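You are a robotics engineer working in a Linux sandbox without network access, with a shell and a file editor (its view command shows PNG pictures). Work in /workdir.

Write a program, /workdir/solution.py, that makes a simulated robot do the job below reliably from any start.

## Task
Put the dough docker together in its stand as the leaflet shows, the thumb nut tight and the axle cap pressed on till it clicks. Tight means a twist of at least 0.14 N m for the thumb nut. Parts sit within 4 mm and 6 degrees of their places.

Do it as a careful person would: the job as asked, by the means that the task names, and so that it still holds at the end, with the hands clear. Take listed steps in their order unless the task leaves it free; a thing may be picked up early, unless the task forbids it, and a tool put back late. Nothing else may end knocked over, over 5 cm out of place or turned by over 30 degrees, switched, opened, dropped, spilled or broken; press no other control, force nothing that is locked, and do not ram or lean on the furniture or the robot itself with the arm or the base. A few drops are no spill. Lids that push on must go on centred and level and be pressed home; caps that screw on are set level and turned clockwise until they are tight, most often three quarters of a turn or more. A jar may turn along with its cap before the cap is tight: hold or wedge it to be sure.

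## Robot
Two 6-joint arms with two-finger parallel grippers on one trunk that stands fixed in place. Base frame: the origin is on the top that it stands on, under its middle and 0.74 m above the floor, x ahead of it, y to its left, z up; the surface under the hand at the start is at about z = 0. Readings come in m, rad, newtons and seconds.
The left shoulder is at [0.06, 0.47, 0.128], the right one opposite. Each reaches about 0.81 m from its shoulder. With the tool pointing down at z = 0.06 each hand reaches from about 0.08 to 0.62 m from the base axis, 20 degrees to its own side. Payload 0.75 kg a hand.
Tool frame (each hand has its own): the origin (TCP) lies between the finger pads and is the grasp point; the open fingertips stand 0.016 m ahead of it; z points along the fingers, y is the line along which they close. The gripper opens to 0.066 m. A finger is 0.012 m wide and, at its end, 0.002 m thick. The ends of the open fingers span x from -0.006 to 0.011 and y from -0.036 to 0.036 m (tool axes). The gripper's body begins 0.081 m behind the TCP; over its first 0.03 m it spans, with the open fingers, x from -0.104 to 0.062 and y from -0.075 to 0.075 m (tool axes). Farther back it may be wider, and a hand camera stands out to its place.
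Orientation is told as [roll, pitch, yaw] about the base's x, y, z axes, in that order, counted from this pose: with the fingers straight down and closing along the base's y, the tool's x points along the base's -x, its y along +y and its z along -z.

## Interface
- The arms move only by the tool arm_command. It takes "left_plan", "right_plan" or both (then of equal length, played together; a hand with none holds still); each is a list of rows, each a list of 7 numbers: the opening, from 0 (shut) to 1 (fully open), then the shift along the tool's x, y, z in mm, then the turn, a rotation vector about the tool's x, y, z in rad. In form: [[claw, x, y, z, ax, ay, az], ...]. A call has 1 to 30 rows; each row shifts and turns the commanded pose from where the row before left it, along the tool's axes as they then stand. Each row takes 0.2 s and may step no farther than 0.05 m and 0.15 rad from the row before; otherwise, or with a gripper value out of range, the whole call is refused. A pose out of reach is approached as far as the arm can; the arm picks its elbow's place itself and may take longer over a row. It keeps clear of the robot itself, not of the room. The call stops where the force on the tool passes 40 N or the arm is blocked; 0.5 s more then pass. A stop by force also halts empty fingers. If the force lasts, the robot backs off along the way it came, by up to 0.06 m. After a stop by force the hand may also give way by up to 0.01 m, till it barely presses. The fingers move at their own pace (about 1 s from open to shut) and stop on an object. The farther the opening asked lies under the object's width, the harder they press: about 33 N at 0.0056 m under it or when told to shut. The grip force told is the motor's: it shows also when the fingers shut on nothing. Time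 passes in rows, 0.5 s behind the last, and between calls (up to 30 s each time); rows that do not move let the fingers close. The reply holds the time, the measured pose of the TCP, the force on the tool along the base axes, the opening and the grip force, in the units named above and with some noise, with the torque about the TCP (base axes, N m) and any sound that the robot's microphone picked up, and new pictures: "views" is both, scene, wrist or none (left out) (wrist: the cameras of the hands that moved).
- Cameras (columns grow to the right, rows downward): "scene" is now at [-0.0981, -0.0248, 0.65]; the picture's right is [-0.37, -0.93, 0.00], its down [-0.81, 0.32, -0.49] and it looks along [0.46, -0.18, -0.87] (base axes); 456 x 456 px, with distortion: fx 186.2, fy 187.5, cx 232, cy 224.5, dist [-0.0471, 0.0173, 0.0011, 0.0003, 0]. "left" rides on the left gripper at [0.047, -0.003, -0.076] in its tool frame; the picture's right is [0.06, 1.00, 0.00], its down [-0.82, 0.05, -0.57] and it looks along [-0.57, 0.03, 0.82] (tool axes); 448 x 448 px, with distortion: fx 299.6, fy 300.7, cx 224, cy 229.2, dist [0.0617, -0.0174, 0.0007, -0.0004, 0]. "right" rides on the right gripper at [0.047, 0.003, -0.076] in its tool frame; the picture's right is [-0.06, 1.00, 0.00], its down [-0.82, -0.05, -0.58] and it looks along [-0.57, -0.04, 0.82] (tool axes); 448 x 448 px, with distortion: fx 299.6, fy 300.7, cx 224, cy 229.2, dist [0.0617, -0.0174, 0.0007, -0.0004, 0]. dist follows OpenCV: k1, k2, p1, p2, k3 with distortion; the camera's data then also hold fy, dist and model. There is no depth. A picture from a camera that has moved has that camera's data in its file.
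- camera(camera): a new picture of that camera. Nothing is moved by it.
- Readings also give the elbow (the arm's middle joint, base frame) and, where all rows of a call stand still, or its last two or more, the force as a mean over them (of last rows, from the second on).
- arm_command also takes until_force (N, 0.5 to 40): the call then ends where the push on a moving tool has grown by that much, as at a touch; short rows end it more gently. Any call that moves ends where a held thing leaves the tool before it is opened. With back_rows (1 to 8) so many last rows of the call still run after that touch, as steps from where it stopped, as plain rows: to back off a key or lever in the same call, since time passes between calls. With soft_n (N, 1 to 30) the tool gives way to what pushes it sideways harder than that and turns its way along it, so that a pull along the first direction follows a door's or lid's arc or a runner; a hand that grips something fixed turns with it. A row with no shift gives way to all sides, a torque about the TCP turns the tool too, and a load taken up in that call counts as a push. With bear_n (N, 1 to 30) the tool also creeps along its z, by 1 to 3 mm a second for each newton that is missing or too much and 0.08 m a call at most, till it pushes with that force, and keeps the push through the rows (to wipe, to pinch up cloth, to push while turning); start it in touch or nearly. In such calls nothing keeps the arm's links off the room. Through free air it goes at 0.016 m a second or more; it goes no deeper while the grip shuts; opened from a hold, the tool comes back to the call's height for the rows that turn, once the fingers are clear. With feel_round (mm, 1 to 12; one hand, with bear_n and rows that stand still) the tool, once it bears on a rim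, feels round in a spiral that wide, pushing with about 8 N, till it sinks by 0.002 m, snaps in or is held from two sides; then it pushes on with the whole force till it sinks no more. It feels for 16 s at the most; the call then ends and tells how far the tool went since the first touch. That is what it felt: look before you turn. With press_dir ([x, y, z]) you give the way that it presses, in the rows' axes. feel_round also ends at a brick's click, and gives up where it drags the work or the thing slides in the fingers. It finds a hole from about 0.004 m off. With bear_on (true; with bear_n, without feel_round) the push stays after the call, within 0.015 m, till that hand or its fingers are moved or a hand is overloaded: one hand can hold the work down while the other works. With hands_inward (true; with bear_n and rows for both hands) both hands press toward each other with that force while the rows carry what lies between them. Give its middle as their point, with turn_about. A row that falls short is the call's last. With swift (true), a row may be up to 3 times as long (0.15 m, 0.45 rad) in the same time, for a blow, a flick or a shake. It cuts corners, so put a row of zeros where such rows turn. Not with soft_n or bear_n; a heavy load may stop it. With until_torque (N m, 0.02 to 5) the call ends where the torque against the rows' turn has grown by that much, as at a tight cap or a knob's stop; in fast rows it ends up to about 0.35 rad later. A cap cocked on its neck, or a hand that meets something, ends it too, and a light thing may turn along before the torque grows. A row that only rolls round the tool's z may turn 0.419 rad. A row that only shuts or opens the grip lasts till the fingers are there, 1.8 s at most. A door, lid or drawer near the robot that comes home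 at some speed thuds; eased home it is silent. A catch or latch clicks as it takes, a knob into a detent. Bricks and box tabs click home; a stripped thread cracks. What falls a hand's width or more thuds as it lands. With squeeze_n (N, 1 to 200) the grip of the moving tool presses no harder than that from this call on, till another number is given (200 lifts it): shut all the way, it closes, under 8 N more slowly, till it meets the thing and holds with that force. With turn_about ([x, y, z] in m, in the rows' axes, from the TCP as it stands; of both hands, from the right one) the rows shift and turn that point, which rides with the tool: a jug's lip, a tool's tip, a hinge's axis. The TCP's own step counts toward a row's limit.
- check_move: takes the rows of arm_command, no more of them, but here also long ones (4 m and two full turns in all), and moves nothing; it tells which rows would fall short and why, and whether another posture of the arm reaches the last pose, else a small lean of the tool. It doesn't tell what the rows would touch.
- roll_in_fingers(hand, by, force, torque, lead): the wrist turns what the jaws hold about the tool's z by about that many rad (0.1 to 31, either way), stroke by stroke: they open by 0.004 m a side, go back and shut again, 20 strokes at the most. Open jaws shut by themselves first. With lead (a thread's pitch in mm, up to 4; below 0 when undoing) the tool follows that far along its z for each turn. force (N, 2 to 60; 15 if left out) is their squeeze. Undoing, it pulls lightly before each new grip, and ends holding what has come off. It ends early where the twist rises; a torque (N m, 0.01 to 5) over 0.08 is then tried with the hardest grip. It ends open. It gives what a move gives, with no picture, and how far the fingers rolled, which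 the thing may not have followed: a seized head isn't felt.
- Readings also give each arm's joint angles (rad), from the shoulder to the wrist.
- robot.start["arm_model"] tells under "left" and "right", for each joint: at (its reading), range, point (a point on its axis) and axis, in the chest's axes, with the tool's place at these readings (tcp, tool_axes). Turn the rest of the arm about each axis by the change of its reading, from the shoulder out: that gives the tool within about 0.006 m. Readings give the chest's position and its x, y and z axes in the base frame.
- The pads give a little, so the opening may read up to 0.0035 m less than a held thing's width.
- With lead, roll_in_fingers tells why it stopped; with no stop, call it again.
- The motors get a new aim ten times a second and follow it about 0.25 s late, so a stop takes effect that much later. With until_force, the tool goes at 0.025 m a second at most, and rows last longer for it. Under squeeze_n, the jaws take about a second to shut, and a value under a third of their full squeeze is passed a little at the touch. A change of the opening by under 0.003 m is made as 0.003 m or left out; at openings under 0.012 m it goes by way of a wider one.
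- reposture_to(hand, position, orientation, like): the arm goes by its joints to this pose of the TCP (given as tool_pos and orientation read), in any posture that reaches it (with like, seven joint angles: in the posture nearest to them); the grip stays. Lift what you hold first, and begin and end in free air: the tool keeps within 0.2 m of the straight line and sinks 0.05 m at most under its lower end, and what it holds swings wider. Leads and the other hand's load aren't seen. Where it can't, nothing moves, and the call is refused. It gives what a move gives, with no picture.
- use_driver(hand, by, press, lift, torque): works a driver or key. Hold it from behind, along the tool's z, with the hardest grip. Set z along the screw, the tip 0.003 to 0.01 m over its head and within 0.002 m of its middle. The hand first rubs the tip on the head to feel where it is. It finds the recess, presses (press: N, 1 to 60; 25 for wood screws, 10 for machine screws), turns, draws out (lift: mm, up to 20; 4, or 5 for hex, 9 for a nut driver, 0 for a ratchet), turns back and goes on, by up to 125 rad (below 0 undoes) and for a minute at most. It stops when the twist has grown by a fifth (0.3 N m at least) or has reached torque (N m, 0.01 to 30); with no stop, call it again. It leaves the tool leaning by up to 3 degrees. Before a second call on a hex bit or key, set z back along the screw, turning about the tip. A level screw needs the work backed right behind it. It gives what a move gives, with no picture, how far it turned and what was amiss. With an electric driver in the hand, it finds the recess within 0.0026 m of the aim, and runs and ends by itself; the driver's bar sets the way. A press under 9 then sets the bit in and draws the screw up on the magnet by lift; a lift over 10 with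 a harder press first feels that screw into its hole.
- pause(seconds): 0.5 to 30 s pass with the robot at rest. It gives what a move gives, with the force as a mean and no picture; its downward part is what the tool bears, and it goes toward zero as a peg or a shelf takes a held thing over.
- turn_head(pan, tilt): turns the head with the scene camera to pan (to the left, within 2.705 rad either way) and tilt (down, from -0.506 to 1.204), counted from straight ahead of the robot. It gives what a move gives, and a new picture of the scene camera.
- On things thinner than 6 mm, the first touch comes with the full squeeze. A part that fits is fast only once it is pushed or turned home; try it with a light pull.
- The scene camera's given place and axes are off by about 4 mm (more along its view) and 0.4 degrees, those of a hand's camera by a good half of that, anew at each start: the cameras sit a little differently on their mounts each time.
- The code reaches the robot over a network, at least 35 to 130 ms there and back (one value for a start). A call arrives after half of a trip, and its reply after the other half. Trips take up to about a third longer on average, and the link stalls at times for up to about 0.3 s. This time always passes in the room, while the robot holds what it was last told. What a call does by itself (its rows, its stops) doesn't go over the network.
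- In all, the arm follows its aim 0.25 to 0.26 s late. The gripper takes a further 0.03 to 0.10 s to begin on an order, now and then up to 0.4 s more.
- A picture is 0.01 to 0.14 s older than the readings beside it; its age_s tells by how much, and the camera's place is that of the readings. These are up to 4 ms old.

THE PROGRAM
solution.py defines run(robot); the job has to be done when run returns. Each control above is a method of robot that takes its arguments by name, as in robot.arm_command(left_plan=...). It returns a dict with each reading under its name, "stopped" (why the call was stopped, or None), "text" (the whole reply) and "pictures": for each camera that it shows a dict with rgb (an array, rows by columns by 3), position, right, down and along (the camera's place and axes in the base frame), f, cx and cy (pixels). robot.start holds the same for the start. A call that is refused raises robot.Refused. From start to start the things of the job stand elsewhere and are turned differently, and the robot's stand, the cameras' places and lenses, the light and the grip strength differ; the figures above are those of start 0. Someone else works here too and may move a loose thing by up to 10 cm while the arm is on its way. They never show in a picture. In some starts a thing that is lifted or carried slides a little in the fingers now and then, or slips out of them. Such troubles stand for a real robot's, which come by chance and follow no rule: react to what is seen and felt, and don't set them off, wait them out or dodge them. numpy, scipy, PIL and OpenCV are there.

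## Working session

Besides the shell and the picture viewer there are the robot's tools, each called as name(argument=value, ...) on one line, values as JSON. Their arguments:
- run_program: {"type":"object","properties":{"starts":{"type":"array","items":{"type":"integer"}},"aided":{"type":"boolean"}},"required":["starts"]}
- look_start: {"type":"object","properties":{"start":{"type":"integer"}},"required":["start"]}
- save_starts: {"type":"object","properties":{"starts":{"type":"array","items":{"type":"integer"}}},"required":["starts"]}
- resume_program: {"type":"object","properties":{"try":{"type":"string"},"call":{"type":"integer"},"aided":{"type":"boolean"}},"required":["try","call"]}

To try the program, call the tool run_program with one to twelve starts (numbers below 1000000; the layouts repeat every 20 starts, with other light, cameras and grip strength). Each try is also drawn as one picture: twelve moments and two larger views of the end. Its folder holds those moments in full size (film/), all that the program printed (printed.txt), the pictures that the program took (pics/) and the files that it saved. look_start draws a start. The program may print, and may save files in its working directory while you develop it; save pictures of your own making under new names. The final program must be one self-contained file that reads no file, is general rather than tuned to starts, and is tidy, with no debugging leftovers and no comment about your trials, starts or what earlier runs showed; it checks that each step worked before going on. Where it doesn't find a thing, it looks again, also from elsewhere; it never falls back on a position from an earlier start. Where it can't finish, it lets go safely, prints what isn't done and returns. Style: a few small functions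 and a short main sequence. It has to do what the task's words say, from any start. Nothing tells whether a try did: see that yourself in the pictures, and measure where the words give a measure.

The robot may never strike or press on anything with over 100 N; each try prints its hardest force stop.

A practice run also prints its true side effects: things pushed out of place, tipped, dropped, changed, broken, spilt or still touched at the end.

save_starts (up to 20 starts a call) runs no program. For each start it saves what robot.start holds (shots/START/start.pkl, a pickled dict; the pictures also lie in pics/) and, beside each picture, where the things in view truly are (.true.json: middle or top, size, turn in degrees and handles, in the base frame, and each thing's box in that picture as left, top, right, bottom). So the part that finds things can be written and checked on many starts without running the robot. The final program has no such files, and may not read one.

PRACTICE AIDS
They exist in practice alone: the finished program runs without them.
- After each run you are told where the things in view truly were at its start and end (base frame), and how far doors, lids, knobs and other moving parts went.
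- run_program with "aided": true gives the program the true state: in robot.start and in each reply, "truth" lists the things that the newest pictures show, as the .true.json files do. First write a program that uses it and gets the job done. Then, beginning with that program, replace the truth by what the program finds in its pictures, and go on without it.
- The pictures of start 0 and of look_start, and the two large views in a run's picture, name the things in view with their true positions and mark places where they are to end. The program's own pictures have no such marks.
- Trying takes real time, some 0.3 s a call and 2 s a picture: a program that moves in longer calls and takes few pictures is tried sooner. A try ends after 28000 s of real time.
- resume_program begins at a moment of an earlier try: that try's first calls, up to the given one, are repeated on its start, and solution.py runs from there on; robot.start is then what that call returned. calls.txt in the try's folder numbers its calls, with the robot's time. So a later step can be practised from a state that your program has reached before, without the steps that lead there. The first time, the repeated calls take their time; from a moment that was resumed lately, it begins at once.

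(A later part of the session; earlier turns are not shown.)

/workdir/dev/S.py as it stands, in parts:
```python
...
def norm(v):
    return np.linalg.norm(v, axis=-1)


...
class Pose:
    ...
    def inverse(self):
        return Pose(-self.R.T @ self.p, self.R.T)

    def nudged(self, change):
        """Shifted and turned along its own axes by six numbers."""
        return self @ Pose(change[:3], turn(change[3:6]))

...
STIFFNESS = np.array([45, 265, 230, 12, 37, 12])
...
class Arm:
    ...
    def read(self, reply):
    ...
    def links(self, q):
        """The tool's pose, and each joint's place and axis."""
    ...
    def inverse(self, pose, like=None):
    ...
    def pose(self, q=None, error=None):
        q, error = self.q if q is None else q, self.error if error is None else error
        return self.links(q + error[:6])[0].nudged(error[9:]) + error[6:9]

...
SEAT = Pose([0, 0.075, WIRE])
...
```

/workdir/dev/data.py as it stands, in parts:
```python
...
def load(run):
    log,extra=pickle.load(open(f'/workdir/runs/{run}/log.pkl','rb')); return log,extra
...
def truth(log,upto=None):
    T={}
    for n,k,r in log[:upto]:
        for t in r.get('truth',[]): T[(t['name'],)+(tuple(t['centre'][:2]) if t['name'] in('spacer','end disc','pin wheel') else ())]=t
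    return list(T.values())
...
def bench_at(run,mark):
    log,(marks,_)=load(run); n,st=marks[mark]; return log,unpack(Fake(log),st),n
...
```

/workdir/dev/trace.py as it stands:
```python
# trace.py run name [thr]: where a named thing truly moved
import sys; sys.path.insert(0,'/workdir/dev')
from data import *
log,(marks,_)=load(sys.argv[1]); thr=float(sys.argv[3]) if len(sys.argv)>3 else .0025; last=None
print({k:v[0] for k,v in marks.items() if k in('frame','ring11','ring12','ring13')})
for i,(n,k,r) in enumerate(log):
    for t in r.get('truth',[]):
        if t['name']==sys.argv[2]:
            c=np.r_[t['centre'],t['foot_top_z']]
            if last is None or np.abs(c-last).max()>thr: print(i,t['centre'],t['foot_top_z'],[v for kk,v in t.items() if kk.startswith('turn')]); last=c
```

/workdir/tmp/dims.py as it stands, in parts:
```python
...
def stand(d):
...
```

```bash
cd /workdir; grep -n "stroke\|step q6\|on axle nut\|Trouble\|mark ring1[12]" runs/026_start68/printed.txt | cut -c1-150 | head -70; python3 dev/trace.py 026_start68 "docker frame" 2>&1 | tail -20
```

```text
113:mark ring11 472 t=924
121:  on axle nut [-0.1 -0.1  7.4] share 0.64 colour 1.00 under 0.54
122:  stroke -0.26..2.84 [ -2.8   0.1 168. ]  height 6.7 0.0288
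123:  stroke -0.27..2.82 [ -2.6   0.1 168.2]  height 6.1 0.0288
124:  stroke -0.27..2.82 [ -1.   -0.1 167.7]  height 5.5 0.0287
125:  stroke -0.26..2.83 [ -2.9  -0.4 168.3]  height 4.9 0.0279
126:  stroke -0.26..2.83 [ -3.4  -1.5 167.9]  height 4.3 0.0277
127:  stroke -0.27..2.82 [ -2.    0.2 161.6]  height 3.7 0.0277
128:  stroke -0.26..2.82 [ -2.1   0.1 161.5]  height 3.1 0.0277
129:  stroke -0.26..2.83 [ -0.6   0.9 162.4]  height 2.4 0.0279
130:  stroke -0.26..2.82 [ -0.1   1.6 162.6]  height 1.8 0.0279
131:  stroke -0.27..2.82 [ -0.2   0.8 158.8]  height 1.2 0.0279
132:  stroke -0.26..2.82 [ -1.1   2.  158.8]  height 0.6 0.0279
133:  stroke -0.27..2.81 [ -1.9   0.9 158.4]  height 0.0 0.0279
135:  stroke -0.27..-0.15 [  1.    0.6 158.4]  height 0.0 0.0281
136:   step q6 -0.260 T 0.171 0.0276
137:   step q6 -0.240 T 0.169 0.0276
138:   step q6 -0.217 T 0.180 0.0276
139:   step q6 -0.207 T 0.194 0.0276
140:   step q6 -0.182 T 0.231 0.0276
141:   step q6 -0.162 T 0.220 0.0276
142:   step q6 -0.146 T 0.206 0.0276
143:   step q6 -0.128 T 0.237 0.0276
144:   step q6 -0.101 T 0.256 0.0276
145:   step q6 -0.086 T 0.263 0.0276
146:   step q6 -0.071 T 0.274 0.0276
147:   step q6 -0.046 T 0.284 0.0277
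148:   step q6 -0.028 T 0.270 0.0277
149:   step q6 -0.011 T 0.287 0.0277
150:   step q6 0.012 T 0.280 0.0277
151:   step q6 0.031 T 0.271 0.0277
152:   step q6 0.055 T 0.276 0.0277
153:   step q6 0.072 T 0.303 0.0277
155:  on axle nut [0.1 0.5 3.3] share 0.56 colour 1.00 under 0.64
156:Trouble: the nut is not in its place
158:  on axle nut [-0.   0.3  3.2] share 0.59 colour 1.00 under 0.65
160:  stroke -0.27..0.11 [ -0.7  -1.2 165.7]  height 3.1 0.0279
161:Trouble: the fingers have missed the nut
163:  on axle nut [0.7 0.9 6.6] share 0.69 colour 1.00 under 0.50
165:  stroke -0.26..-0.19 [  1.    5.6 165.2]  height 6.6 0.0279
166:Trouble: the fingers have missed the nut
186:Trouble: the stand is not to be seen
210:Trouble: the stand is not to be seen
215:Trouble: the axle is not to be seen
220:Trouble: the axle is not to be seen
77 [0.317, -0.056, 0.151] [0.138, 0.164] []
81 [0.317, -0.056, 0.154] [0.141, 0.166] []
82 [0.172, -0.095, 0.171] [0.083, 0.26] []
83 [0.171, -0.095, 0.138] [0.051, 0.225] []
89 [0.171, -0.096, 0.136] [0.049, 0.222] []
90 [0.164, -0.091, 0.133] [0.046, 0.221] []
91 [0.167, -0.092, 0.131] [0.044, 0.217] []
92 [0.168, -0.094, 0.126] [0.04, 0.213] []
93 [0.169, -0.093, 0.123] [0.037, 0.209] []
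95 [0.17, -0.094, 0.11] [0.024, 0.197] []
540 [0.169, -0.097, 0.112] [0.024, 0.2] []
541 [0.169, -0.095, 0.11] [0.024, 0.196] []
634 [0.17, -0.094, 0.111] [0.024, 0.199] []
661 [0.17, -0.094, 0.113] [0.025, 0.202] []
701 [0.17, -0.093, 0.114] [0.024, 0.205] []
727 [0.17, -0.084, 0.117] [0.03, 0.203] []
728 [0.172, -0.087, 0.114] [0.023, 0.204] []
743 [0.17, -0.084, 0.115] [0.024, 0.205] []
749 [0.17, -0.079, 0.115] [0.026, 0.204] []
750 [0.167, -0.08, 0.114] [0.023, 0.204] []
```

```bash
cd /workdir; for r in 026_start63 026_start65 026_start67 026_start73 026_start70; do echo == $r; grep -n "stroke\|on axle nut" runs/$r/printed.txt | cut -c1-120 | head -22; done; python3 - <<'E'
import sys; sys.path.insert(0,'dev')
from data import *
log,_=load('026_start68'); print({t['name'] for t in truth(log)})
E
```

```text
== 026_start63
127:  on axle nut [-0.6  0.6  3.1] share 0.66 colour 1.00 under 0.58
128:  stroke -0.38..2.70 [ -0.7   0.6 162.7]  height 2.5 0.0279
129:  stroke -0.38..2.70 [ -1.6  -0.1 164.2]  height 1.9 0.0279
130:  stroke -0.38..2.70 [  0.9  -0.4 163.4]  height 1.3 0.0279
131:  stroke -0.37..2.71 [  3.    3.8 158.2]  height 0.7 0.0282
132:  stroke -0.38..2.71 [ -0.3  -1.4 162.5]  height 0.0 0.0285
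133:  stroke -0.37..2.71 [  2.6   3.1 159. ]  height 0.0 0.0288
134:  stroke -0.38..2.71 [ -2.3   0.  160.9]  height 0.0 0.0288
135:  stroke -0.37..2.72 [ -1.3   0.6 159.4]  height 0.0 0.0291
138:  on axle nut [ 0.4 -0.1  3. ] share 0.74 colour 1.00 under 0.58
139:  stroke -0.38..2.72 [ -0.9   1.  161.7]  height 2.4 0.0291
140:  stroke -0.38..2.71 [ -2.3   0.  162.1]  height 1.7 0.0279
141:  stroke -0.38..2.70 [ -0.6  -1.3 160.5]  height 1.1 0.0279
142:  stroke -0.38..2.70 [  2.8   3.9 156.9]  height 0.5 0.0279
143:  stroke -0.37..2.72 [  2.6   2.9 156. ]  height 0.0 0.0279
145:  stroke -0.38..-0.07 [  1.5   1.6 156.2]  height 0.0 0.0282
176:  on axle nut [-0.3 -0.2  2.3] share 0.59 colour 1.00 under 0.64
== 026_start65
130:  on axle nut [0.  0.  7.6] share 0.66 colour 1.00 under 0.72
131:  stroke -0.20..2.83 [ -2.    0.1 168.3]  height 7.0 0.0278
132:  stroke -0.19..2.84 [ -1.3   1.  162.3]  height 6.4 0.0278
133:  stroke -0.20..2.88 [  0.4  -0.2 168.9]  height 5.8 0.0285
134:  stroke -0.19..2.84 [ -0.4  -0.7 167.1]  height 5.2 0.0288
135:  stroke -0.19..2.84 [ -0.1  -0.4 167.8]  height 4.6 0.029
136:  stroke -0.19..2.85 [ -2.    0.6 166.3]  height 4.0 0.0288
137:  stroke -0.20..2.84 [ -1.2   0.2 166.3]  height 3.4 0.0278
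138:  stroke -0.19..2.85 [ -0.    0.  166.2]  height 2.8 0.0277
139:  stroke -0.19..2.84 [ -1.6   0.5 165.3]  height 2.2 0.0278
140:  stroke -0.20..2.88 [  0.6   2.7 158.2]  height 1.6 0.0286
141:  stroke -0.20..2.83 [  0.9   1.8 159.9]  height 0.9 0.0288
142:  stroke -0.20..2.84 [  1.2   2.8 158.8]  height 0.3 0.0289
144:  stroke -0.19..0.87 [ -0.4   2.9 158.8]  height 0.1 0.0277
155:  on axle nut [-0.3  0.2  2.2] share 0.70 colour 1.00 under 0.74
== 026_start67
136:  on axle nut [-0.4 -0.6 -0.8] share 0.21 colour 0.02 under 1.00
144:  on axle nut [ 0.1 -0.6  8.9] share 0.20 colour 0.10 under 1.00
153:  on axle nut [-0.   0.1  9.4] share 0.70 colour 1.00 under 0.82
154:  stroke -0.25..2.85 [  1.1  -0.5 169. ]  height 8.8 0.0289
155:  stroke -0.23..2.85 [  1.4  -1.9 171.5]  height 8.2 0.0289
156:  stroke -0.25..2.84 [  0.8  -2.6 169.8]  height 7.6 0.0285
157:  stroke -0.24..2.85 [  1.3  -2.8 168.6]  height 7.0 0.0277
158:  stroke -0.24..2.85 [ -0.2  -1.4 165.3]  height 6.3 0.0277
159:  stroke -0.24..2.85 [ -0.5  -0.5 169. ]  height 5.7 0.0277
160:  stroke -0.24..2.85 [ -0.7  -1.5 166.2]  height 5.1 0.0277
161:  stroke -0.24..2.85 [  1.9  -2.6 167.4]  height 4.5 0.0277
162:  stroke -0.25..2.84 [  0.2  -2.7 166.2]  height 3.9 0.0277
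163:  stroke -0.25..2.84 [  1.3   0.1 161.4]  height 3.3 0.0281
164:  stroke -0.25..2.84 [  1.8  -0.7 160.5]  height 2.7 0.0289
165:  stroke -0.25..2.84 [  0.    0.7 160.3]  height 2.0 0.0289
167:  stroke -0.24..0.31 [ -0.4  -1.5 160.9]  height 1.9 0.0289
178:  on axle nut [-0.3  0.   1.4] share 0.53 colour 1.00 under 0.81
== 026_start73
125:  on axle nut [-0.1  0.1  4. ] share 0.19 colour 0.06 under 0.93
134:  on axle nut [-0.  -0.2  7.3] share 0.61 colour 1.00 under 0.61
135:  stroke 0.20..2.83 [  3.6  -1.2 167.5]  height 6.8 0.0275
136:  stroke 0.20..2.85 [ -0.3  -2.  167. ]  height 6.3 0.0279
137:  stroke 0.21..2.84 [ -0.2  -1.5 165.8]  height 5.8 0.0289
138:  stroke 0.20..2.84 [  0.2  -1.7 165. ]  height 5.2 0.0289
139:  stroke 0.21..2.85 [  2.   -0.4 164.8]  height 4.7 0.0282
140:  stroke 0.21..2.84 [  1.2   0.1 164.7]  height 4.2 0.0275
141:  stroke 0.20..2.88 [  1.4  -1.  163.6]  height 3.7 0.0279
142:  stroke 0.20..2.84 [  0.7  -0.4 163.3]  height 3.1 0.0282
143:  stroke 0.20..2.85 [ -1.7   0.8 165.5]  height 2.6 0.0289
144:  stroke 0.21..2.84 [ -1.5  -0.3 163.4]  height 2.1 0.0289
145:  stroke 0.21..2.85 [ -0.7  -0.  162.8]  height 1.6 0.0279
146:  stroke 0.20..2.84 [ -1.5   0.3 164.3]  height 1.0 0.0279
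147:  stroke 0.21..2.85 [ -1.2  -1.5 161. ]  height 0.5 0.0279
148:  stroke 0.20..2.88 [ -0.5  -1.2 161.4]  height 0.0 0.0289
150:  stroke 0.20..0.86 [  2.   -0.6 159. ]  height 0.0 0.0289
170:  on axle nut [ 0.3 -0.2  1. ] share 0.60 colour 0.96 under 0.81
== 026_start70
117:  on axle nut [0.2 0.1 4.2] share 0.17 colour 0.81 under 0.89
126:  on axle nut [-0.3  0.   6.9] share 0.66 colour 1.00 under 0.61
127:  stroke -0.23..2.86 [  1.5  -1.6 168.7]  height 6.3 0.029
128:  stroke -0.22..2.87 [  1.9  -1.6 168.5]  height 5.6 0.029
129:  stroke -0.22..2.87 [  2.1  -1.7 167.7]  height 5.0 0.029
130:  stroke -0.23..2.86 [  2.4  -2.  170.2]  height 4.4 0.0287
131:  stroke -0.22..2.86 [  2.2  -1.6 168.8]  height 3.8 0.0278
132:  stroke -0.22..2.87 [  1.6  -1.7 165.4]  height 3.2 0.0275
133:  stroke -0.22..2.87 [  3.   -1.6 162.7]  height 2.6 0.0278
134:  stroke -0.22..2.87 [  2.4  -2.2 164.1]  height 2.0 0.0278
135:  stroke -0.22..2.87 [  2.1  -1.8 163. ]  height 1.3 0.0278
136:  stroke -0.23..2.86 [  0.6  -1.7 163. ]  height 0.7 0.0278
137:  stroke -0.23..2.87 [  0.7  -1.5 161.2]  height 0.1 0.0278
138:  stroke -0.22..2.87 [  3.5   0.9 158.7]  height 0.0 0.0284
140:  stroke -0.22..0.23 [  1.9   0.8 161.3]  height 0.0 0.0287
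158:  on axle nut [-0.3  0.1  1.2] share 0.70 colour 1.00 under 0.65
{'dough docker leaflet', 'spacer', 'docker frame', 'thumb nut', 'docker stand', 'docker drying board', 'pin wheel', 'end disc', 'axle cap'}
```

```bash
cd /workdir; python3 - <<'E'
import sys; sys.path.insert(0,'dev')
from data import *
log,b,n=bench_at('026_start68','ring11')
a=b.right; seat=b.stand@SEAT
last=None
for i in list(range(528,546))+list(range(600,705)):
    nme,k,r=log[i]
    a.read(r)
    rows=k.get('right_plan',[])
    T={t['name']:t for t in r.get('truth',[])}
    p=(seat.inverse()@a.pose()).p*1000
    f=T.get('docker frame'); nut=T.get('thumb nut')
    if i>600 and len(rows)==1 and rows[0][6]==0 and i%4: continue
    print(i,len(rows),'claw %.2f'%rows[0][0] if rows else '',p.round(1),'q6 %.2f'%a.q[5],'F',r['right_ft_force'],'fr',f and f['foot_top_z'],'nut',nut and nut['centre'], (r['stopped'] or '')[:20])
E
```

```text
528 3 claw 0.85 [  0.7   2.8 167.3] q6 -0.27 F [3.0, 18.4, 4.0] fr [0.024, 0.196] nut [0.169, -0.005, 0.18] 
529 2 claw 0.00 [  1.    2.6 167.6] q6 -0.27 F [1.9, 9.2, 1.2] fr [0.024, 0.196] nut [0.171, -0.005, 0.18] 
530 30 claw 0.00 [  1.3   0.5 167.8] q6 1.22 F [4.6, 17.0, 4.4] fr [0.024, 0.197] nut [0.171, -0.005, 0.18] 
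531 30 claw 0.00 [ -0.8   0.2 167.4] q6 2.72 F [0.0, -0.1, 0.3] fr [0.024, 0.197] nut [0.17, -0.005, 0.18] 
532 2 claw 0.00 [ -1.   -0.1 167.7] q6 2.82 F [0.0, -0.9, 0.4] fr [0.024, 0.197] nut [0.17, -0.005, 0.18] 
533 2 claw 0.85 [ -0.6  -0.1 168.1] q6 2.82 F [1.2, 2.8, -2.9] fr [0.024, 0.196] nut [0.17, -0.005, 0.179] 
534 26 claw 0.85 [  0.9   0.8 171.5] q6 -0.26 F [2.1, 8.6, 1.5] fr [0.024, 0.196] nut [0.17, -0.005, 0.179] 
535 4 claw 0.85 [ -0.4   3.4 161.2] q6 -0.27 F [-0.4, 0.3, 3.0] fr [0.024, 0.196] nut [0.17, -0.005, 0.179] 
536 4 claw 0.85 [  0.1   0.4 163.7] q6 -0.26 F [2.2, 13.9, 1.5] fr [0.024, 0.196] nut [0.17, -0.005, 0.179] 
537 2 claw 0.00 [  1.   -0.5 165. ] q6 -0.26 F [4.8, 19.3, 4.6] fr [0.024, 0.196] nut [0.171, -0.005, 0.179] 
538 30 claw 0.00 [ -2.3  -1.1 166. ] q6 1.23 F [2.2, 12.1, 0.6] fr [0.024, 0.197] nut [0.171, -0.007, 0.18] 
539 30 claw 0.00 [ -3.1  -0.4 168.1] q6 2.73 F [-0.5, 1.1, -4.7] fr [0.024, 0.199] nut [0.168, -0.009, 0.182] 
540 2 claw 0.00 [ -2.9  -0.4 168.3] q6 2.83 F [0.2, 1.9, -4.0] fr [0.024, 0.2] nut [0.168, -0.009, 0.182] 
541 2 claw 0.85 [ -2.2  -0.7 168.5] q6 2.83 F [1.0, 6.9, -1.2] fr [0.024, 0.196] nut [0.169, -0.006, 0.179] 
542 26 claw 0.85 [ -0.5  -1.1 168.4] q6 -0.27 F [1.1, 1.9, -1.7] fr [0.024, 0.196] nut [0.169, -0.006, 0.179] 
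543 4 claw 0.85 [  1.7   3.3 159.6] q6 -0.27 F [-4.4, -13.8, -3.8] fr [0.024, 0.196] nut [0.169, -0.006, 0.179] 
544 4 claw 0.85 [  0.2   1.4 166.1] q6 -0.26 F [2.9, 15.4, 2.4] fr [0.024, 0.196] nut [0.169, -0.006, 0.179] 
545 2 claw 0.00 [ -0.7   0.7 166.5] q6 -0.26 F [4.4, 20.7, 6.3] fr [0.024, 0.196] nut [0.169, -0.006, 0.179] 
600 2 claw 0.85 [ -0.9   2.  158.8] q6 2.83 F [-0.6, -1.7, -1.0] fr [0.024, 0.196] nut [0.17, -0.005, 0.174] 
601 26 claw 0.85 [  1.2   3.  157.8] q6 -0.26 F [-0.9, -0.9, 0.1] fr [0.024, 0.196] nut [0.17, -0.005, 0.174] 
602 3 claw 0.85 [ -0.6   0.4 163.9] q6 -0.27 F [3.2, 18.2, 5.9] fr [0.024, 0.196] nut [0.17, -0.005, 0.174] 
603 3 claw 0.85 [ -0.5   0.8 159.5] q6 -0.27 F [-2.4, -12.2, -3.8] fr [0.024, 0.196] nut [0.17, -0.005, 0.174] 
604 2 claw 0.00 [ -0.4   1.  159.3] q6 -0.27 F [-2.2, -8.6, -0.1] fr [0.024, 0.196] nut [0.169, -0.005, 0.174] 
605 30 claw 0.00 [ -1.4   0.6 158.7] q6 1.22 F [-1.5, -6.2, -1.4] fr [0.024, 0.197] nut [0.17, -0.004, 0.174] 
606 30 claw 0.00 [ -1.9   0.7 158.5] q6 2.71 F [-1.7, -5.0, -0.9] fr [0.024, 0.196] nut [0.17, -0.006, 0.174] 
607 2 claw 0.00 [ -1.9   0.9 158.4] q6 2.81 F [-2.0, -6.1, 0.2] fr [0.024, 0.196] nut [0.169, -0.006, 0.174] 
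608 2 claw 0.85 [ -1.8   0.9 158.4] q6 2.82 F [-1.1, -4.7, 1.1] fr [0.024, 0.196] nut [0.169, -0.006, 0.174] 
609 26 claw 0.85 [  0.7   1.2 157.3] q6 -0.26 F [-1.1, -3.6, -0.6] fr [0.024, 0.196] nut [0.169, -0.006, 0.174] 
610 3 claw 0.85 [ -1.4   1.3 162.4] q6 -0.26 F [4.7, 19.1, 5.1] fr [0.024, 0.196] nut [0.169, -0.006, 0.174] 
611 3 claw 0.85 [  0.9   0.4 158.4] q6 -0.27 F [-3.8, -16.6, -7.1] fr [0.024, 0.196] nut [0.169, -0.006, 0.174] 
612 2 claw 0.00 [  1.2   0.7 158.5] q6 -0.27 F [-4.0, -14.4, -0.1] fr [0.024, 0.196] nut [0.171, -0.006, 0.174] 
613 30 claw 0.00 [  1.    0.6 158.4] q6 -0.15 F [-0.1, 4.2, 2.7] fr [0.024, 0.196] nut [0.17, -0.006, 0.174] stopped in row 4 (ri
614 2 claw 0.85 [  0.9   0.6 158.3] q6 -0.15 F [0.5, 3.8, 2.0] fr [0.024, 0.196] nut [0.17, -0.006, 0.174] 
615 3 claw 0.85 [  1.8   1.  158.4] q6 -0.27 F [1.7, 10.2, 5.5] fr [0.024, 0.196] nut [0.17, -0.006, 0.174] 
616 3 claw 0.85 [ -0.6   1.1 157.8] q6 -0.26 F [3.9, 14.8, 4.5] fr [0.024, 0.196] nut [0.17, -0.006, 0.174] 
617 3 claw 0.85 [  0.2   1.7 157.2] q6 -0.26 F [2.9, 14.8, 2.4] fr [0.024, 0.196] nut [0.17, -0.006, 0.174] 
618 3 claw 0.85 [  1.2   0.7 159.4] q6 -0.26 F [-0.7, -1.2, -6.1] fr [0.024, 0.196] nut [0.17, -0.006, 0.174] 
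619 2 claw 0.00 [  1.3   0.8 161.6] q6 -0.26 F [-1.4, -3.6, -2.1] fr [0.024, 0.196] nut [0.171, -0.006, 0.174] 
620 1 claw 0.00 [  2.1   0.6 162.1] q6 -0.26 F [2.1, 3.4, 0.9] fr [0.024, 0.197] nut [0.172, -0.006, 0.174] 
622 1 claw 0.00 [  2.2   0.6 162.5] q6 -0.24 F [0.5, 1.0, -0.7] fr [0.024, 0.197] nut [0.172, -0.006, 0.175] 
624 1 claw 0.00 [  2.3   0.7 163.3] q6 -0.22 F [3.6, 10.6, 0.3] fr [0.024, 0.198] nut [0.172, -0.006, 0.175] 
628 1 claw 0.00 [  2.2   0.5 163.2] q6 -0.22 F [2.1, 9.8, -0.1] fr [0.024, 0.198] nut [0.172, -0.006, 0.176] 
629 1 claw 0.00 [  2.1   0.6 163.3] q6 -0.21 F [4.9, 15.1, 2.4] fr [0.024, 0.198] nut [0.172, -0.006, 0.176] 
632 1 claw 0.00 [  2.1   0.6 163.4] q6 -0.21 F [3.3, 14.0, 1.1] fr [0.024, 0.198] nut [0.172, -0.006, 0.176] 
634 1 claw 0.00 [  2.1   0.  163.6] q6 -0.19 F [0.7, -2.5, -7.2] fr [0.024, 0.199] nut [0.172, -0.006, 0.176] 
636 1 claw 0.00 [  1.8   0.1 164. ] q6 -0.18 F [2.8, 8.0, -1.0] fr [0.024, 0.199] nut [0.171, -0.006, 0.176] 
639 1 claw 0.00 [  1.7   0.  164.2] q6 -0.16 F [2.4, 4.8, -3.6] fr [0.024, 0.199] nut [0.171, -0.006, 0.177] 
640 1 claw 0.00 [  1.8   0.  164.3] q6 -0.16 F [1.9, 4.5, -3.0] fr [0.024, 0.199] nut [0.171, -0.006, 0.177] 
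644 1 claw 0.00 [  1.9  -0.2 164.9] q6 -0.15 F [0.9, 0.8, -6.3] fr [0.024, 0.199] nut [0.171, -0.006, 0.177] 
648 1 claw 0.00 [  1.9  -0.9 165.7] q6 -0.15 F [-0.6, -4.2, -8.1] fr [0.024, 0.2] nut [0.171, -0.007, 0.178] 
649 1 claw 0.00 [  1.9  -0.3 165.9] q6 -0.13 F [3.6, 12.9, 2.6] fr [0.025, 0.2] nut [0.172, -0.006, 0.178] 
652 1 claw 0.00 [  2.   -0.3 165.9] q6 -0.13 F [2.6, 11.6, 1.5] fr [0.025, 0.2] nut [0.172, -0.006, 0.178] 
654 1 claw 0.00 [  1.6  -0.3 166. ] q6 -0.10 F [1.1, -3.2, -6.7] fr [0.025, 0.201] nut [0.171, -0.006, 0.178] 
656 1 claw 0.00 [  1.6  -0.3 166.3] q6 -0.10 F [-0.2, -2.2, -7.4] fr [0.025, 0.201] nut [0.171, -0.006, 0.178] 
659 1 claw 0.00 [  1.5  -0.3 166.6] q6 -0.09 F [0.5, 0.2, -4.0] fr [0.025, 0.201] nut [0.171, -0.006, 0.179] 
660 1 claw 0.00 [  1.5  -0.2 166.7] q6 -0.09 F [0.7, 0.8, -4.8] fr [0.025, 0.201] nut [0.171, -0.006, 0.179] 
664 1 claw 0.00 [  1.6  -0.3 167.2] q6 -0.07 F [1.1, 4.4, -1.3] fr [0.025, 0.202] nut [0.171, -0.006, 0.179] 
668 1 claw 0.00 [  1.7  -0.3 167.4] q6 -0.07 F [1.3, 4.7, -2.2] fr [0.025, 0.202] nut [0.171, -0.006, 0.18] 
669 1 claw 0.00 [  1.5  -0.3 167.5] q6 -0.05 F [1.7, 5.3, -2.0] fr [0.025, 0.202] nut [0.171, -0.006, 0.18] 
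672 1 claw 0.00 [  1.6  -0.3 167.6] q6 -0.05 F [0.5, 4.1, -2.1] fr [0.025, 0.202] nut [0.171, -0.006, 0.18] 
674 1 claw 0.00 [  1.8  -0.5 167.6] q6 -0.03 F [1.8, 5.8, -1.5] fr [0.025, 0.202] nut [0.171, -0.006, 0.18] 
676 1 claw 0.00 [  1.8  -0.5 167.7] q6 -0.03 F [2.6, 5.4, -1.4] fr [0.025, 0.203] nut [0.171, -0.006, 0.18] 
679 1 claw 0.00 [  1.5  -1.1 168. ] q6 -0.01 F [-0.2, -3.6, -6.6] fr [0.024, 0.203] nut [0.171, -0.007, 0.18] 
680 1 claw 0.00 [  1.6  -1.1 168.1] q6 -0.01 F [0.6, 5.3, -0.3] fr [0.024, 0.203] nut [0.171, -0.007, 0.18] 
684 1 claw 0.00 [  1.7  -0.8 168.2] q6 0.01 F [2.5, 9.7, 1.1] fr [0.024, 0.203] nut [0.171, -0.007, 0.18] 
688 1 claw 0.00 [  1.7  -0.9 168.1] q6 0.01 F [1.8, 7.7, 1.2] fr [0.024, 0.203] nut [0.171, -0.007, 0.18] 
689 1 claw 0.00 [  1.3  -1.  168.2] q6 0.03 F [0.7, -1.6, -4.0] fr [0.024, 0.203] nut [0.171, -0.007, 0.181] 
692 1 claw 0.00 [  1.5  -0.9 168.4] q6 0.03 F [0.3, 1.2, -3.6] fr [0.024, 0.203] nut [0.171, -0.007, 0.181] 
694 1 claw 0.00 [  1.6  -1.3 168.7] q6 0.05 F [-1.4, -7.8, -9.1] fr [0.024, 0.204] nut [0.171, -0.007, 0.181] 
696 1 claw 0.00 [  1.6  -1.4 169.1] q6 0.05 F [-0.5, -7.0, -6.8] fr [0.024, 0.204] nut [0.171, -0.007, 0.181] 
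699 1 claw 0.00 [  1.2  -0.9 169.4] q6 0.07 F [-0.1, -3.3, -5.7] fr [0.024, 0.204] nut [0.171, -0.007, 0.182] 
700 1 claw 0.00 [  1.2  -0.9 169.5] q6 0.07 F [-0.4, -3.3, -6.1] fr [0.024, 0.204] nut [0.171, -0.007, 0.182] 
704 2 claw 0.85 [  1.2  -0.8 170.2] q6 0.09 F [-0.3, -3.7, -4.2] fr [0.024, 0.203] nut [0.171, -0.006, 0.181] 
```

```bash
cd /workdir; cat > tmp/aim.py <<'E'
import sys; sys.path.insert(0,'dev')
from data import *
def track(run,hand='right'):
    log,b,n=bench_at(run,'ring11')
    a=getattr(b,hand); a.read(log[0][2]); aim=a.told; out=[]
    for i,(nme,k,r) in enumerate(log):
        if not i: continue
        a.read(r)
        for row in k.get(hand+'_plan',[]):
            aim=aim.nudged(np.r_[np.array(row[1:4])/1000,row[4:]])
        if r.get('stopped') and hand+'_plan' in k: aim=a.told
        qc=a.inverse(aim,a.q)
        reach=norm((a.links(a.q)[1][3]-a.shoulder)[:2])
        sag=np.array([0,.048*reach,.005,0,0,0]); fr=np.array([0.0025, 0.004 + 0.033 * reach, 0.007, 0.0025, 0.0043, 0.0037])
        out.append((i,k,r,None if qc is None else (qc-a.q+sag)/fr,(qc-a.q+sag) if qc is not None else None,a.q.copy(),a.pose()))
    return log,b,out
if __name__=='__main__':
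    log,b,out=track(sys.argv[1]); seat=b.stand@SEAT
    for i,k,r,w,d,q,p in out:
        if 'right_plan' in k and (int(sys.argv[2])<=i<=int(sys.argv[3])) :
            a=b.right; _,places,axes=a.links(q); tau=np.cross(axes,a.links(q)[0].p-places)@r['right_ft_force']+axes@r['right_ft_torque']
            print(i,len(k['right_plan']),((seat.inverse()@p).p*1000).round(1),'way',w.round(1),'from F',(-tau/STIFFNESS*1000).round(0)[:3],'true',(d*1000).round(0)[:3],(r['stopped'] or '')[:300])
E
python3 tmp/aim.py 026_start68 596 650
```

```text
596 2 [  0.5   1.3 159.4] way [-1.9  1.7 -1.8  4.6 -0.2 13.6] from F [-13.   4. -10.] true [ -5.  35. -12.] 
597 30 [  0.7   0.9 158.8] way [-0.9  1.3 -0.1  3.1 -2.1 16.7] from F [-3.  7.  7.] true [-2. 27. -1.] 
598 30 [ -0.8   2.  158.8] way [-1.3  1.3  0.4  3.3 -2.3 16.2] from F [-5.  5.  3.] true [-3. 25.  3.] 
599 2 [ -1.1   2.  158.8] way [-1.3  1.3  0.4  2.8 -2.2 18.5] from F [-4.  1. -2.] true [-3. 25.  3.] 
600 2 [ -0.9   2.  158.8] way [-1.2  1.3  0.4  2.9 -2.3 16.8] from F [-4. -1. -2.] true [-3. 25.  3.] 
601 26 [  1.2   3.  157.8] way [-0.9  1.2  0.3  3.  -1.9 13.9] from F [-7.  1. -0.] true [-2. 24.  2.] 
602 3 [ -0.6   0.4 163.9] way [-0.8 -0.3  1.9  4.1 -3.9 14.4] from F [-9.  5. 22.] true [-2. -7. 13.] 
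603 3 [ -0.5   0.8 159.5] way [-1.3  1.8 -1.   4.4 -1.3 16. ] from F [  3.  -4. -14.] true [-3. 36. -7.] 
604 2 [ -0.4   1.  159.3] way [-0.9  1.7 -0.8  3.6 -1.5 16.2] from F [-3.  2. -8.] true [-2. 34. -5.] 
605 30 [ -1.4   0.6 158.7] way [-1.2  1.6 -0.4  2.8 -1.4 19. ] from F [-3. -1. -7.] true [-3. 32. -3.] 
606 30 [ -1.9   0.7 158.5] way [-0.7  1.5  0.2  3.1 -2.6 19.9] from F [-7. -1. -6.] true [-2. 29.  2.] 
607 2 [ -1.9   0.9 158.4] way [-0.7  1.5  0.1  3.2 -2.2 19.6] from F [-9.  2. -5.] true [-2. 30.  0.] 
608 2 [ -1.8   0.9 158.4] way [-0.5  1.5  0.2  2.8 -2.4 18.4] from F [-0.  3. -3.] true [-1. 30.  1.] 
609 26 [  0.7   1.2 157.3] way [-0.7  1.4 -0.1  5.  -2.4 16.1] from F [-2. -0. -4.] true [-2. 28. -1.] 
610 3 [ -1.4   1.3 162.4] way [ 1.1 -0.1  1.   2.9 -2.8 16.3] from F [ 6.  4. 22.] true [ 3. -2.  7.] 
611 3 [  0.9   0.4 158.4] way [-1.2  1.8 -0.9  3.7 -1.7 17. ] from F [  0.  -8. -22.] true [-3. 36. -7.] 
612 2 [  1.2   0.7 158.5] way [-1.1  1.7 -0.5  3.7 -2.  17.2] from F [ -7.   4. -11.] true [-3. 34. -4.] 
613 30 [  1.    0.6 158.4] way [0.  1.2 0.7 0.  0.  0. ] from F [-10.   4.   6.] true [ 0. 23.  5.] stopped in row 4 (right hand): the torque grew by the amount asked; the commanded pose is now the measured one
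614 2 [  0.9   0.6 158.3] way [-0.1  1.2  0.6 -0.   0.1  1.3] from F [-3.  2.  5.] true [-0. 23.  4.] 
615 3 [  1.8   1.  158.4] way [ 0.2  1.2  0.7  0.9  0.6 -0.2] from F [-6.  7. 14.] true [ 1. 23.  5.] 
616 3 [ -0.6   1.1 157.8] way [ 0.2 -0.   1.7  3.2 -1.2  1.5] from F [ 6.  4. 17.] true [ 1. -0. 12.] 
617 3 [  0.2   1.7 157.2] way [-1.4 -0.1  1.1  2.5 -0.   1.3] from F [-5.  1. 15.] true [-4. -2.  8.] 
618 3 [  1.2   0.7 159.4] way [-0.3 -0.2 -0.4  0.3  0.6  1.1] from F [ -4. -10.  -8.] true [-1. -5. -3.] 
619 2 [  1.3   0.8 161.6] way [-0.  -0.1  0.2 -0.1  0.   1.3] from F [-7. -2. -5.] true [-0. -3.  1.] 
620 1 [  2.1   0.6 162.1] way [ 0.1 -0.1  0.3  1.1 -0.1  5.5] from F [10.  1.  4.] true [ 0. -2.  2.] 
621 1 [  2.1   0.6 162.3] way [ 0.1 -0.1  0.4  1.1 -0.2  5.5] from F [ 2. -1.  4.] true [ 0. -2.  3.] 
622 1 [  2.2   0.6 162.5] way [ 0.4 -0.   0.2  0.6  0.1  5.4] from F [-1. -1.  0.] true [ 1. -1.  2.] 
623 1 [  2.3   0.7 163.1] way [ 0.5 -0.1  0.7  0.6 -0.5  5.4] from F [7. 1. 1.] true [ 1. -2.  5.] 
624 1 [  2.3   0.7 163.3] way [ 0.4 -0.1  0.6  0.7 -0.4  5.1] from F [ 8. -2.  9.] true [ 1. -1.  4.] 
625 1 [  2.3   0.6 163.4] way [ 0.5 -0.   0.6  0.7 -0.4  5.1] from F [-3. -3.  8.] true [ 1. -1.  4.] 
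626 1 [  2.3   0.6 163.5] way [ 0.5 -0.   0.7  0.7 -0.5  5.1] from F [ 2. -2.  8.] true [ 1. -1.  5.] 
627 1 [  2.3   0.5 163.6] way [ 0.5 -0.   0.6  0.7 -0.5  4.6] from F [-3. -2.  8.] true [ 1. -0.  4.] 
628 1 [  2.2   0.5 163.2] way [0.5 0.1 0.  0.5 0.5 4.6] from F [-6. -3.  8.] true [1. 2. 0.] 
629 1 [  2.1   0.6 163.3] way [0.3 0.1 0.2 0.6 0.3 7.2] from F [11. -1. 14.] true [1. 1. 1.] 
630 1 [  2.1   0.6 163.3] way [ 0.4  0.1 -0.2  0.4  1.   7.2] from F [-7.  0. 14.] true [ 1.  3. -2.] 
631 1 [  2.1   0.6 163.4] way [ 0.4  0.1 -0.2  0.4  0.9  7.2] from F [-2. -2. 11.] true [ 1.  3. -1.] 
632 1 [  2.1   0.6 163.4] way [ 0.4  0.1 -0.2  0.4  0.9  7.2] from F [-3. -3. 12.] true [ 1.  3. -1.] 
633 1 [  2.1   0.5 163.5] way [ 0.4  0.2 -0.2  0.4  0.9  7.3] from F [ 2. -3. 11.] true [ 1.  3. -2.] 
634 1 [  2.1   0.  163.6] way [ 0.7  0.1 -0.  -0.1  0.2  7.2] from F [  9. -11. -10.] true [ 2.  2. -0.] 
635 1 [  1.9   0.1 163.9] way [ 0.2  0.1  0.1  0.7 -0.   6. ] from F [-1. -2.  7.] true [0. 2. 1.] 
636 1 [  1.8   0.1 164. ] way [ 0.2  0.2 -0.2  0.6  0.6  6. ] from F [ 5. -5.  4.] true [ 0.  4. -2.] 
637 1 [  1.8   0.1 164.1] way [-0.   0.2 -0.2  1.   0.6  5.9] from F [ 5. -6.  3.] true [-0.  4. -2.] 
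638 1 [  1.8   0.  164.1] way [ 0.   0.2 -0.3  1.   0.7  5.9] from F [-3. -4.  4.] true [ 0.  5. -2.] 
639 1 [  1.7   0.  164.2] way [ 0.   0.2 -0.2  0.7  0.4  6.5] from F [ 9. -8. -1.] true [ 0.  4. -1.] 
640 1 [  1.8   0.  164.3] way [ 0.1  0.2 -0.1  0.7  0.4  6.5] from F [ 4. -7. -0.] true [ 0.  4. -1.] 
641 1 [  1.8   0.  164.4] way [ 0.1  0.2 -0.1  0.7  0.3  6.5] from F [-2. -9. -3.] true [ 0.  4. -1.] 
642 1 [  1.9  -0.1 164.7] way [ 0.2  0.3 -0.2  0.7  0.4  6.1] from F [ 7. -8. -2.] true [ 1.  5. -1.] 
643 1 [  1.9  -0.1 164.8] way [ 0.2  0.3 -0.1  0.7  0.3  6.1] from F [ 1. -8. -2.] true [ 1.  5. -1.] 
644 1 [  1.9  -0.2 164.9] way [ 0.2  0.3 -0.1  0.8  0.2  7.1] from F [  3. -10.  -6.] true [ 1.  6. -1.] 
645 1 [  1.9  -0.3 165.1] way [ 0.5  0.3 -0.1 -0.   0.   7.3] from F [  4. -11.  -6.] true [ 1.  6. -0.] 
646 1 [  1.9  -0.7 165.2] way [ 0.6  0.3 -0.2  0.1 -0.2  7.1] from F [ -6. -14. -16.] true [ 1.  6. -1.] 
647 1 [  1.9  -0.9 165.4] way [ 0.6  0.4 -0.3  0.1 -0.2  7.1] from F [  0. -14. -14.] true [ 2.  7. -2.] 
648 1 [  1.9  -0.9 165.7] way [ 0.6  0.4 -0.1  0.1 -0.5  7.1] from F [ -1. -13. -13.] true [ 2.  7. -1.] 
649 1 [  1.9  -0.3 165.9] way [0.5 0.4 0.  0.  0.  8.1] from F [ 2.  0. 13.] true [1. 7. 0.] 
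650 1 [  2.   -0.3 165.9] way [ 0.6  0.3  0.   0.  -0.   7.7] from F [-3. -1. 11.] true [2. 7. 0.] 
```

```bash
cd /workdir; cat > tmp/aim2.py <<'E'
import sys; sys.path.insert(0,'tmp')
from aim import *
log,b,out=track(sys.argv[1]); last=None
for i,k,r,w,d,q,p in out:
    if 'right_plan' in k and d is not None and i<620:
        v=(d*1000).round(0)
        if last is None or np.abs(v-last)[[0,3,4,5]].max()>14 or r['stopped']: print(i,len(k['right_plan']),v,q.round(2),[x for x in k if x!='right_plan'],(r['stopped'] or '')[:40]); last=v
E
python3 tmp/aim2.py 026_start68 | head -60
```

```text
2 9 [-7. -3. 16. -3. -3. -7.] [ 0.34 -0.47  1.95 -0.    1.66  0.01] [] 
55 10 [ 4. -4. 11. -2. -3.  8.] [ 0.73 -0.51  2.47 -0.    0.66 -0.07] [] 
66 17 [  3.  28.  -5.  11.  -7. -10.] [ 0.77  0.26  1.75  0.5   0.96 -1.06] [] 
95 8 [ 5. 17.  6.  7. -4.  5.] [ 1.87  0.29  2.36 -1.65  1.34  1.09] [] 
138 17 [12.  3.  5. -8.  9.  9.] [ 0.33 -0.47  1.96  0.01  1.66 -0.01] [] 
172 10 [14. 30. 10. 13. -6. 10.] [ 0.84 -0.18  2.36  0.23  1.36  0.37] [] 
181 6 [11. -7. -8.  7. 10. 12.] [ 0.85 -0.08  2.43  0.24  1.2   0.35] [] 
184 18 [  4.  25.  -5.  14. -11.   4.] [1.09 0.14 1.45 0.42 1.33 1.94] [] 
189 7 [ -2. -10.   3.  10.   5.   1.] [1.18 0.2  1.39 0.38 1.27 2.02] [] 
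204 19 [ 5. -4. 11. -8.  6.  4.] [ 0.34 -0.47  1.95  0.01  1.66  0.  ] [] 
238 9 [16. 23. 14.  8. -2. 14.] [ 0.68 -0.03  2.21  0.16  1.39  0.25] [] 
241 6 [ 8. 22. 12. 14.  2. -5.] [0.69 0.02 2.27 0.15 1.28 0.26] [] 
247 6 [  8.  -2. -10.   1.  12.  11.] [0.69 0.03 2.29 0.17 1.25 0.23] [] 
250 19 [ -1.  30. -15.  13.  -5.   3.] [1.1  0.14 1.44 0.4  1.33 1.95] [] 
267 8 [  2.  29. -23.  10.  12.   3.] [1.27 0.32 1.19 0.38 1.32 2.13] [] 
306 29 [ -6.  19.  -3.  14.  -4. -23.] [ 1.7  -0.28  2.47 -0.56  1.06 -1.2 ] [] 
308 4 [-3. 22.  2. 10. -9. -7.] [ 1.69 -0.22  2.5  -0.57  0.99 -1.15] [] 
315 6 [  0.  -4. -19.  16.  10. -20.] [ 1.71 -0.18  2.54 -0.61  0.92 -1.09] [] 
319 4 [ -7. -11.   2.  14.  -8.  -9.] [ 1.6   0.09  1.56 -0.43  1.21 -2.13] [] 
321 8 [ -7.  29. -26.  14.  10. -11.] [ 1.44  0.27  1.32 -0.37  1.21 -2.32] [] 
326 4 [ 1. 25. -5.  7.  1.  4.] [ 1.52  0.19  1.46 -0.41  1.2  -2.22] [] 
329 12 [ -6.  29.  -9.  15.   6. -12.] [ 1.53  0.22  1.65 -0.46  0.98 -2.1 ] [] 
338 30 [ 6.  1. -2.  1. 13. 15.] [ 0.59 -0.3   1.78 -0.08  1.56 -0.56] [] 
386 4 [  1.  33. -10.  11.   5.  -2.] [1.06 0.29 1.28 0.46 1.49 1.62] [] 
405 17 [ 8.  2. -5. -5. 15.  5.] [ 0.34 -0.48  1.96  0.    1.66  0.01] [] 
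453 13 [  1.  39. -37.  10.  19.  17.] [1.06 0.47 0.95 0.47 1.76 1.42] [] 
456 8 [  2.  -4. -11.  13.   4.  10.] [1.23 0.42 1.09 0.47 1.6  1.53] [] 
476 4 [ 5. 27.  0. -3. 10. 15.] [ 0.74  0.12  2.   -0.02  0.98  1.96] [] 
486 16 [  3.  55. -69.   4.  37.  -3.] [ 1.31  0.41  0.95 -0.03  1.75  1.88] [] 
487 4 [ -1.  10. -23.  11.  13.  -2.] [ 1.32  0.41  0.98 -0.03  1.71  1.88] [] 
514 30 [ -0.   0. -18.  14.   9.  14.] [ 1.36  0.44  1.07 -0.01  1.62  2.73] ['until_torque'] 
546 30 [ -3.   5. -17.   7.   9.  29.] [ 1.36  0.44  1.07 -0.01  1.62  1.23] ['until_torque'] 
563 30 [-4. 35. -9.  9.  5. 45.] [ 1.36  0.44  1.08 -0.01  1.61  1.22] ['until_torque'] 
568 4 [  3.  -6. -10.   7.  -4.  30.] [ 1.36  0.44  1.07 -0.02  1.6  -0.26] [] 
572 30 [ -2.  32. -10.   6.  -2.  48.] [ 1.35  0.45  1.07 -0.02  1.62  1.23] ['until_torque'] 
599 2 [ -3.  25.   3.   7. -10.  69.] [ 1.36  0.46  1.07 -0.02  1.61  2.82] ['until_torque'] 
601 26 [-2. 24.  2.  7. -8. 52.] [ 1.36  0.46  1.07 -0.02  1.61 -0.26] [] 
605 30 [-3. 32. -3.  7. -6. 70.] [ 1.36  0.44  1.09 -0.01  1.6   1.22] ['until_torque'] 
613 30 [ 0. 23.  5.  0.  0.  0.] [ 1.35  0.45  1.08 -0.02  1.61 -0.15] ['until_torque'] stopped in row 4 (right hand): the torqu
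```

```bash
cd /workdir; cat > tmp/aim3.py <<'E'
import sys; sys.path.insert(0,'tmp')
from aim import *
for run in sys.argv[1:]:
    try: log,b,out=track(run)
    except KeyError: print(run,'no mark'); continue
    first=[i for i,k,r,w,d,q,p in out if 'until_torque' in k]
    if not first: print(run,'no nut'); continue
    seat=b.stand@SEAT
    L=np.array([np.r_[d[:3]*1000-[0,48*norm((b.right.links(q)[1][3]-b.right.shoulder)[:2]),5],p.p[2]*1000] for i,k,r,w,d,q,p in out if first[0]<=i<=first[-1] and 'right_plan' in k and k['right_plan'][0][0]>.5 and len(k['right_plan'])<8 and len(k['right_plan'])>2]).reshape(-1,4)
    if not len(L): print(run,'left'); continue
    print(run,len(L),'qc-q pct10/50/90',np.percentile(L[:,:3],[5,50,95],axis=0).T.round(0).tolist(),'stops',sum(bool(r['stopped']) for i,k,r,*_ in out if i<first[0]))
E
python3 tmp/aim3.py 026_start{61,63,65,67,68,69,70,73} 025_start{43,52,40,54,56}
```

```text
026_start61 23 qc-q pct10/50/90 [[-5.0, -1.0, 2.0], [-36.0, -22.0, 16.0], [-36.0, -11.0, 7.0]] stops 1
026_start63 35 qc-q pct10/50/90 [[-4.0, -0.0, 4.0], [-42.0, -8.0, 2.0], [4.0, 20.0, 32.0]] stops 0
026_start65 25 qc-q pct10/50/90 [[-4.0, 1.0, 4.0], [-49.0, -13.0, -6.0], [13.0, 27.0, 47.0]] stops 1
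026_start67 27 qc-q pct10/50/90 [[-8.0, -4.0, 1.0], [-39.0, -34.0, 6.0], [3.0, 19.0, 33.0]] stops 1
026_start68 40 qc-q pct10/50/90 [[-5.0, -1.0, 3.0], [-30.0, 3.0, 17.0], [-26.0, -12.0, 7.0]] stops 0
026_start69 29 qc-q pct10/50/90 [[-8.0, -5.0, -1.0], [-47.0, -44.0, -0.0], [9.0, 25.0, 41.0]] stops 0
026_start70 24 qc-q pct10/50/90 [[-6.0, -4.0, 0.0], [-32.0, -5.0, 16.0], [-17.0, -0.0, 19.0]] stops 0
026_start73 left
025_start43 13 qc-q pct10/50/90 [[1.0, 4.0, 9.0], [-30.0, -26.0, 10.0], [-5.0, 16.0, 25.0]] stops 0
025_start52 26 qc-q pct10/50/90 [[-6.0, -2.0, 2.0], [-38.0, -29.0, 10.0], [0.0, 14.0, 34.0]] stops 0
025_start40 28 qc-q pct10/50/90 [[5.0, 10.0, 14.0], [-36.0, -28.0, 8.0], [25.0, 41.0, 54.0]] stops 2
025_start54 25 qc-q pct10/50/90 [[-7.0, -4.0, 1.0], [-48.0, -44.0, -3.0], [5.0, 23.0, 38.0]] stops 0
025_start56 27 qc-q pct10/50/90 [[-9.0, -6.0, -0.0], [-41.0, -34.0, 5.0], [-10.0, 11.0, 25.0]] stops 0
```

```bash
cd /workdir; ls runs/026_start67; grep -n "thud" runs/02[56]_*/printed.txt | cut -c1-160; tail -5 runs/026_start67/calls.txt; grep -n "pick cap\|Trouble\|put down\|locate cap\|  off" runs/026_start66/printed.txt | tail -32 | cut -c1-170
```

```text
calls.txt
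film
film.png
log.pkl
pics
printed.txt
solution.py
runs/026_start61/printed.txt:52:  [251] heard: thud
runs/026_start62/printed.txt:28:  [152] heard: thud
runs/026_start67/printed.txt:21:  [129] heard: thud
runs/026_start67/printed.txt:99:  [421] heard: thud
runs/026_start71/printed.txt:53:  [251] heard: thud
runs/026_start73/printed.txt:122:  [491] heard: thud
runs/026_start73/printed.txt:176:  [762] heard: thud
892 1687.9 s arm_command
893 1688.7 s arm_command
894 1690.0 s arm_command
895 1691.8 s arm_command
896 1695.8 s arm_command
25:  off [ 0.1 -0.5 -0.2]
34:  off [ 0.3 -0.4 -0.5]
43:  off [ 0.3 -0.4 -0.5]
55:  off [-0.8 -0.   0.3]
64:  off [ 0.   0.3 -0.2]
73:  off [-0.2  0.2  0.3]
82:  off [-0.  -0.3 -0. ]
91:  off [ 0.2 -0.5  0.4]
100:  off [ 0.7 -2.   0.2]
109:  off [-0.4 -0.3 -0.6]
118:  off [-0.3  0.2  1.1]
150: pick cap right lean 2.43 seen 0.70 colour 1.00 [ 0.3 -0.8  0.5]
151:  off [ 0.6  0.5 -0.3]
152:Trouble: the fingers have missed the cap
155: locate cap [ 433. -280.   29.] [ 451.5 -277.4    3.3] [ 92.1 107.2 -21.6] share 0.62 colour 1.00 3
156:Trouble: there is no room to take the cap
159: locate cap [ 447. -269.   29.] [ 452.7 -276.4    2.1] [ 60.2 135.7 -30.2] share 0.83 colour 1.00 3
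160: pick cap right lean 2.43 seen 0.75 colour 1.00 [ 0.4 -0.5  0.2]
161:  off [-0.5 -0.7  0.8]
162:Trouble: the fingers have missed the cap
165: locate cap [ 443. -268.   29.] [ 453.4 -277.5    2.4] [ 60.7 135.2 -32.7] share 0.82 colour 1.00 3
166:Trouble: there is no room to take the cap
169: locate cap [ 443. -273.   29.] [ 453.4 -277.4    1.8] [ 99.2 106.  -19.4] share 0.80 colour 1.00 3
170: pick cap right lean 2.41 seen 0.82 colour 1.00 [ 0.1 -0.6  0.3]
171:  off [-1.   0.7 -0.7]
172:Trouble: the fingers have missed the cap
175: locate cap [ 444. -273.   29.] [ 453.8 -277.8    1.6] [ 97.8 105.1 -19.7] share 0.71 colour 1.00 3
176:Trouble: there is no room to take the cap
179: locate cap [ 424. -270.   29.] [ 454.6 -277.3    0.9] [ 60.4 134.7 -32.5] share 0.77 colour 1.00 3
180: pick cap right lean 2.40 seen 0.77 colour 1.00 [-0.6 -1.   0.4]
181:  off [0.  0.6 0.7]
182:Trouble: the fingers have missed the cap
```

```bash
cd /workdir; grep -n -B8 -A8 "stopped.*force" runs/026_start73/printed.txt | cut -c1-170 | head -50; grep -n -B7 -A5 "left the tool" runs/025_start46/printed.txt | cut -c1-170 | head -40
```

```text
40-  on axle spacer [-0.1  0.5  1.2] share 0.56 colour 0.98 under 0.86
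41-mark ring3 204 t=423
42- pick wheel left lean 0.48 seen 0.65 colour 1.00 [-0.3  0.1  0.1]
43-  off [ 0.4  0.4 -0.1]
44-  load [-0.8 -0.6 -0.1] [-0.1  0.1 -0. ] share 0.49 0.56
45-  tip [-2.6  0.4  1. ] 0.54
46-  load [ 0.  -0.1 -0.1] [ 0.1 -0.   0. ] share 0.53 0.54
47-  before [-0.3  0.7  2.8] inside 8.6
48:  [230] stopped: stopped in row 12 (left hand): the force on the tool passed its limit at 47 N (the readings are from
49:Trouble: stopped in row 12 (left hand): the force on the tool passed its limit at 47 N (the readings are from after the stop)
50-  tip [-4.5 -0.4 -0. ] 0.87
51-  on axle wheel [ 0.4 -0.4 -0. ] share 0.78 colour 0.88 under 0.08
52-mark ring4 239 t=488
53- pick spacer right lean 0.48 seen 0.74 colour 1.00 [-0.1  0.7 -0. ]
54-  off [ 0.2 -0.1 -0. ]
55-  load [ 0.1 -0.  -0.2] [ 0.  -0.1 -0. ] share 0.97 0.99
56-  tip [-4.5  0.1  0.1] 0.84
57-  load [ 0.1  0.  -0.1] [ 0.  -0.1 -0. ] share 0.87 0.89
44-mark ring3 210 t=417
45- pick wheel left lean 0.48 seen 0.80 colour 1.00 [-0.5  0.2  0.1]
46-  off [-0.1  0.3  0. ]
47-  load [ 0.3 -0.1  0.1] [-0.  -0.1 -0. ] share 0.46 0.60
48-  tip [-1.9  1.7  1.1] 0.51
49-  load [-0.5 -0.6  0.2] [-0.  -0.2  0. ] share 0.63 0.73
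50-  before [-0.  -0.   2.1] inside 10.4
51:  [236] stopped: stopped in row 12 (left hand): the held thing left the tool; the commanded pose is now the measured 
52:Trouble: stopped in row 12 (left hand): the held thing left the tool
53-  tip [-10.8  -0.1   2. ] 0.4
54-  tip [ 1.3 -3.7  1. ] 0.35
55-stand [172.6 -80.9  23.8] [ 0.   0.  -0.3] [172.5 -80.2  23.9] [ 0.   0.  -0.2] share 0.65 2
56-  tip [-15.4  -0.1   3.1] 0.34
57-Trouble: the axle is not to be seen
```

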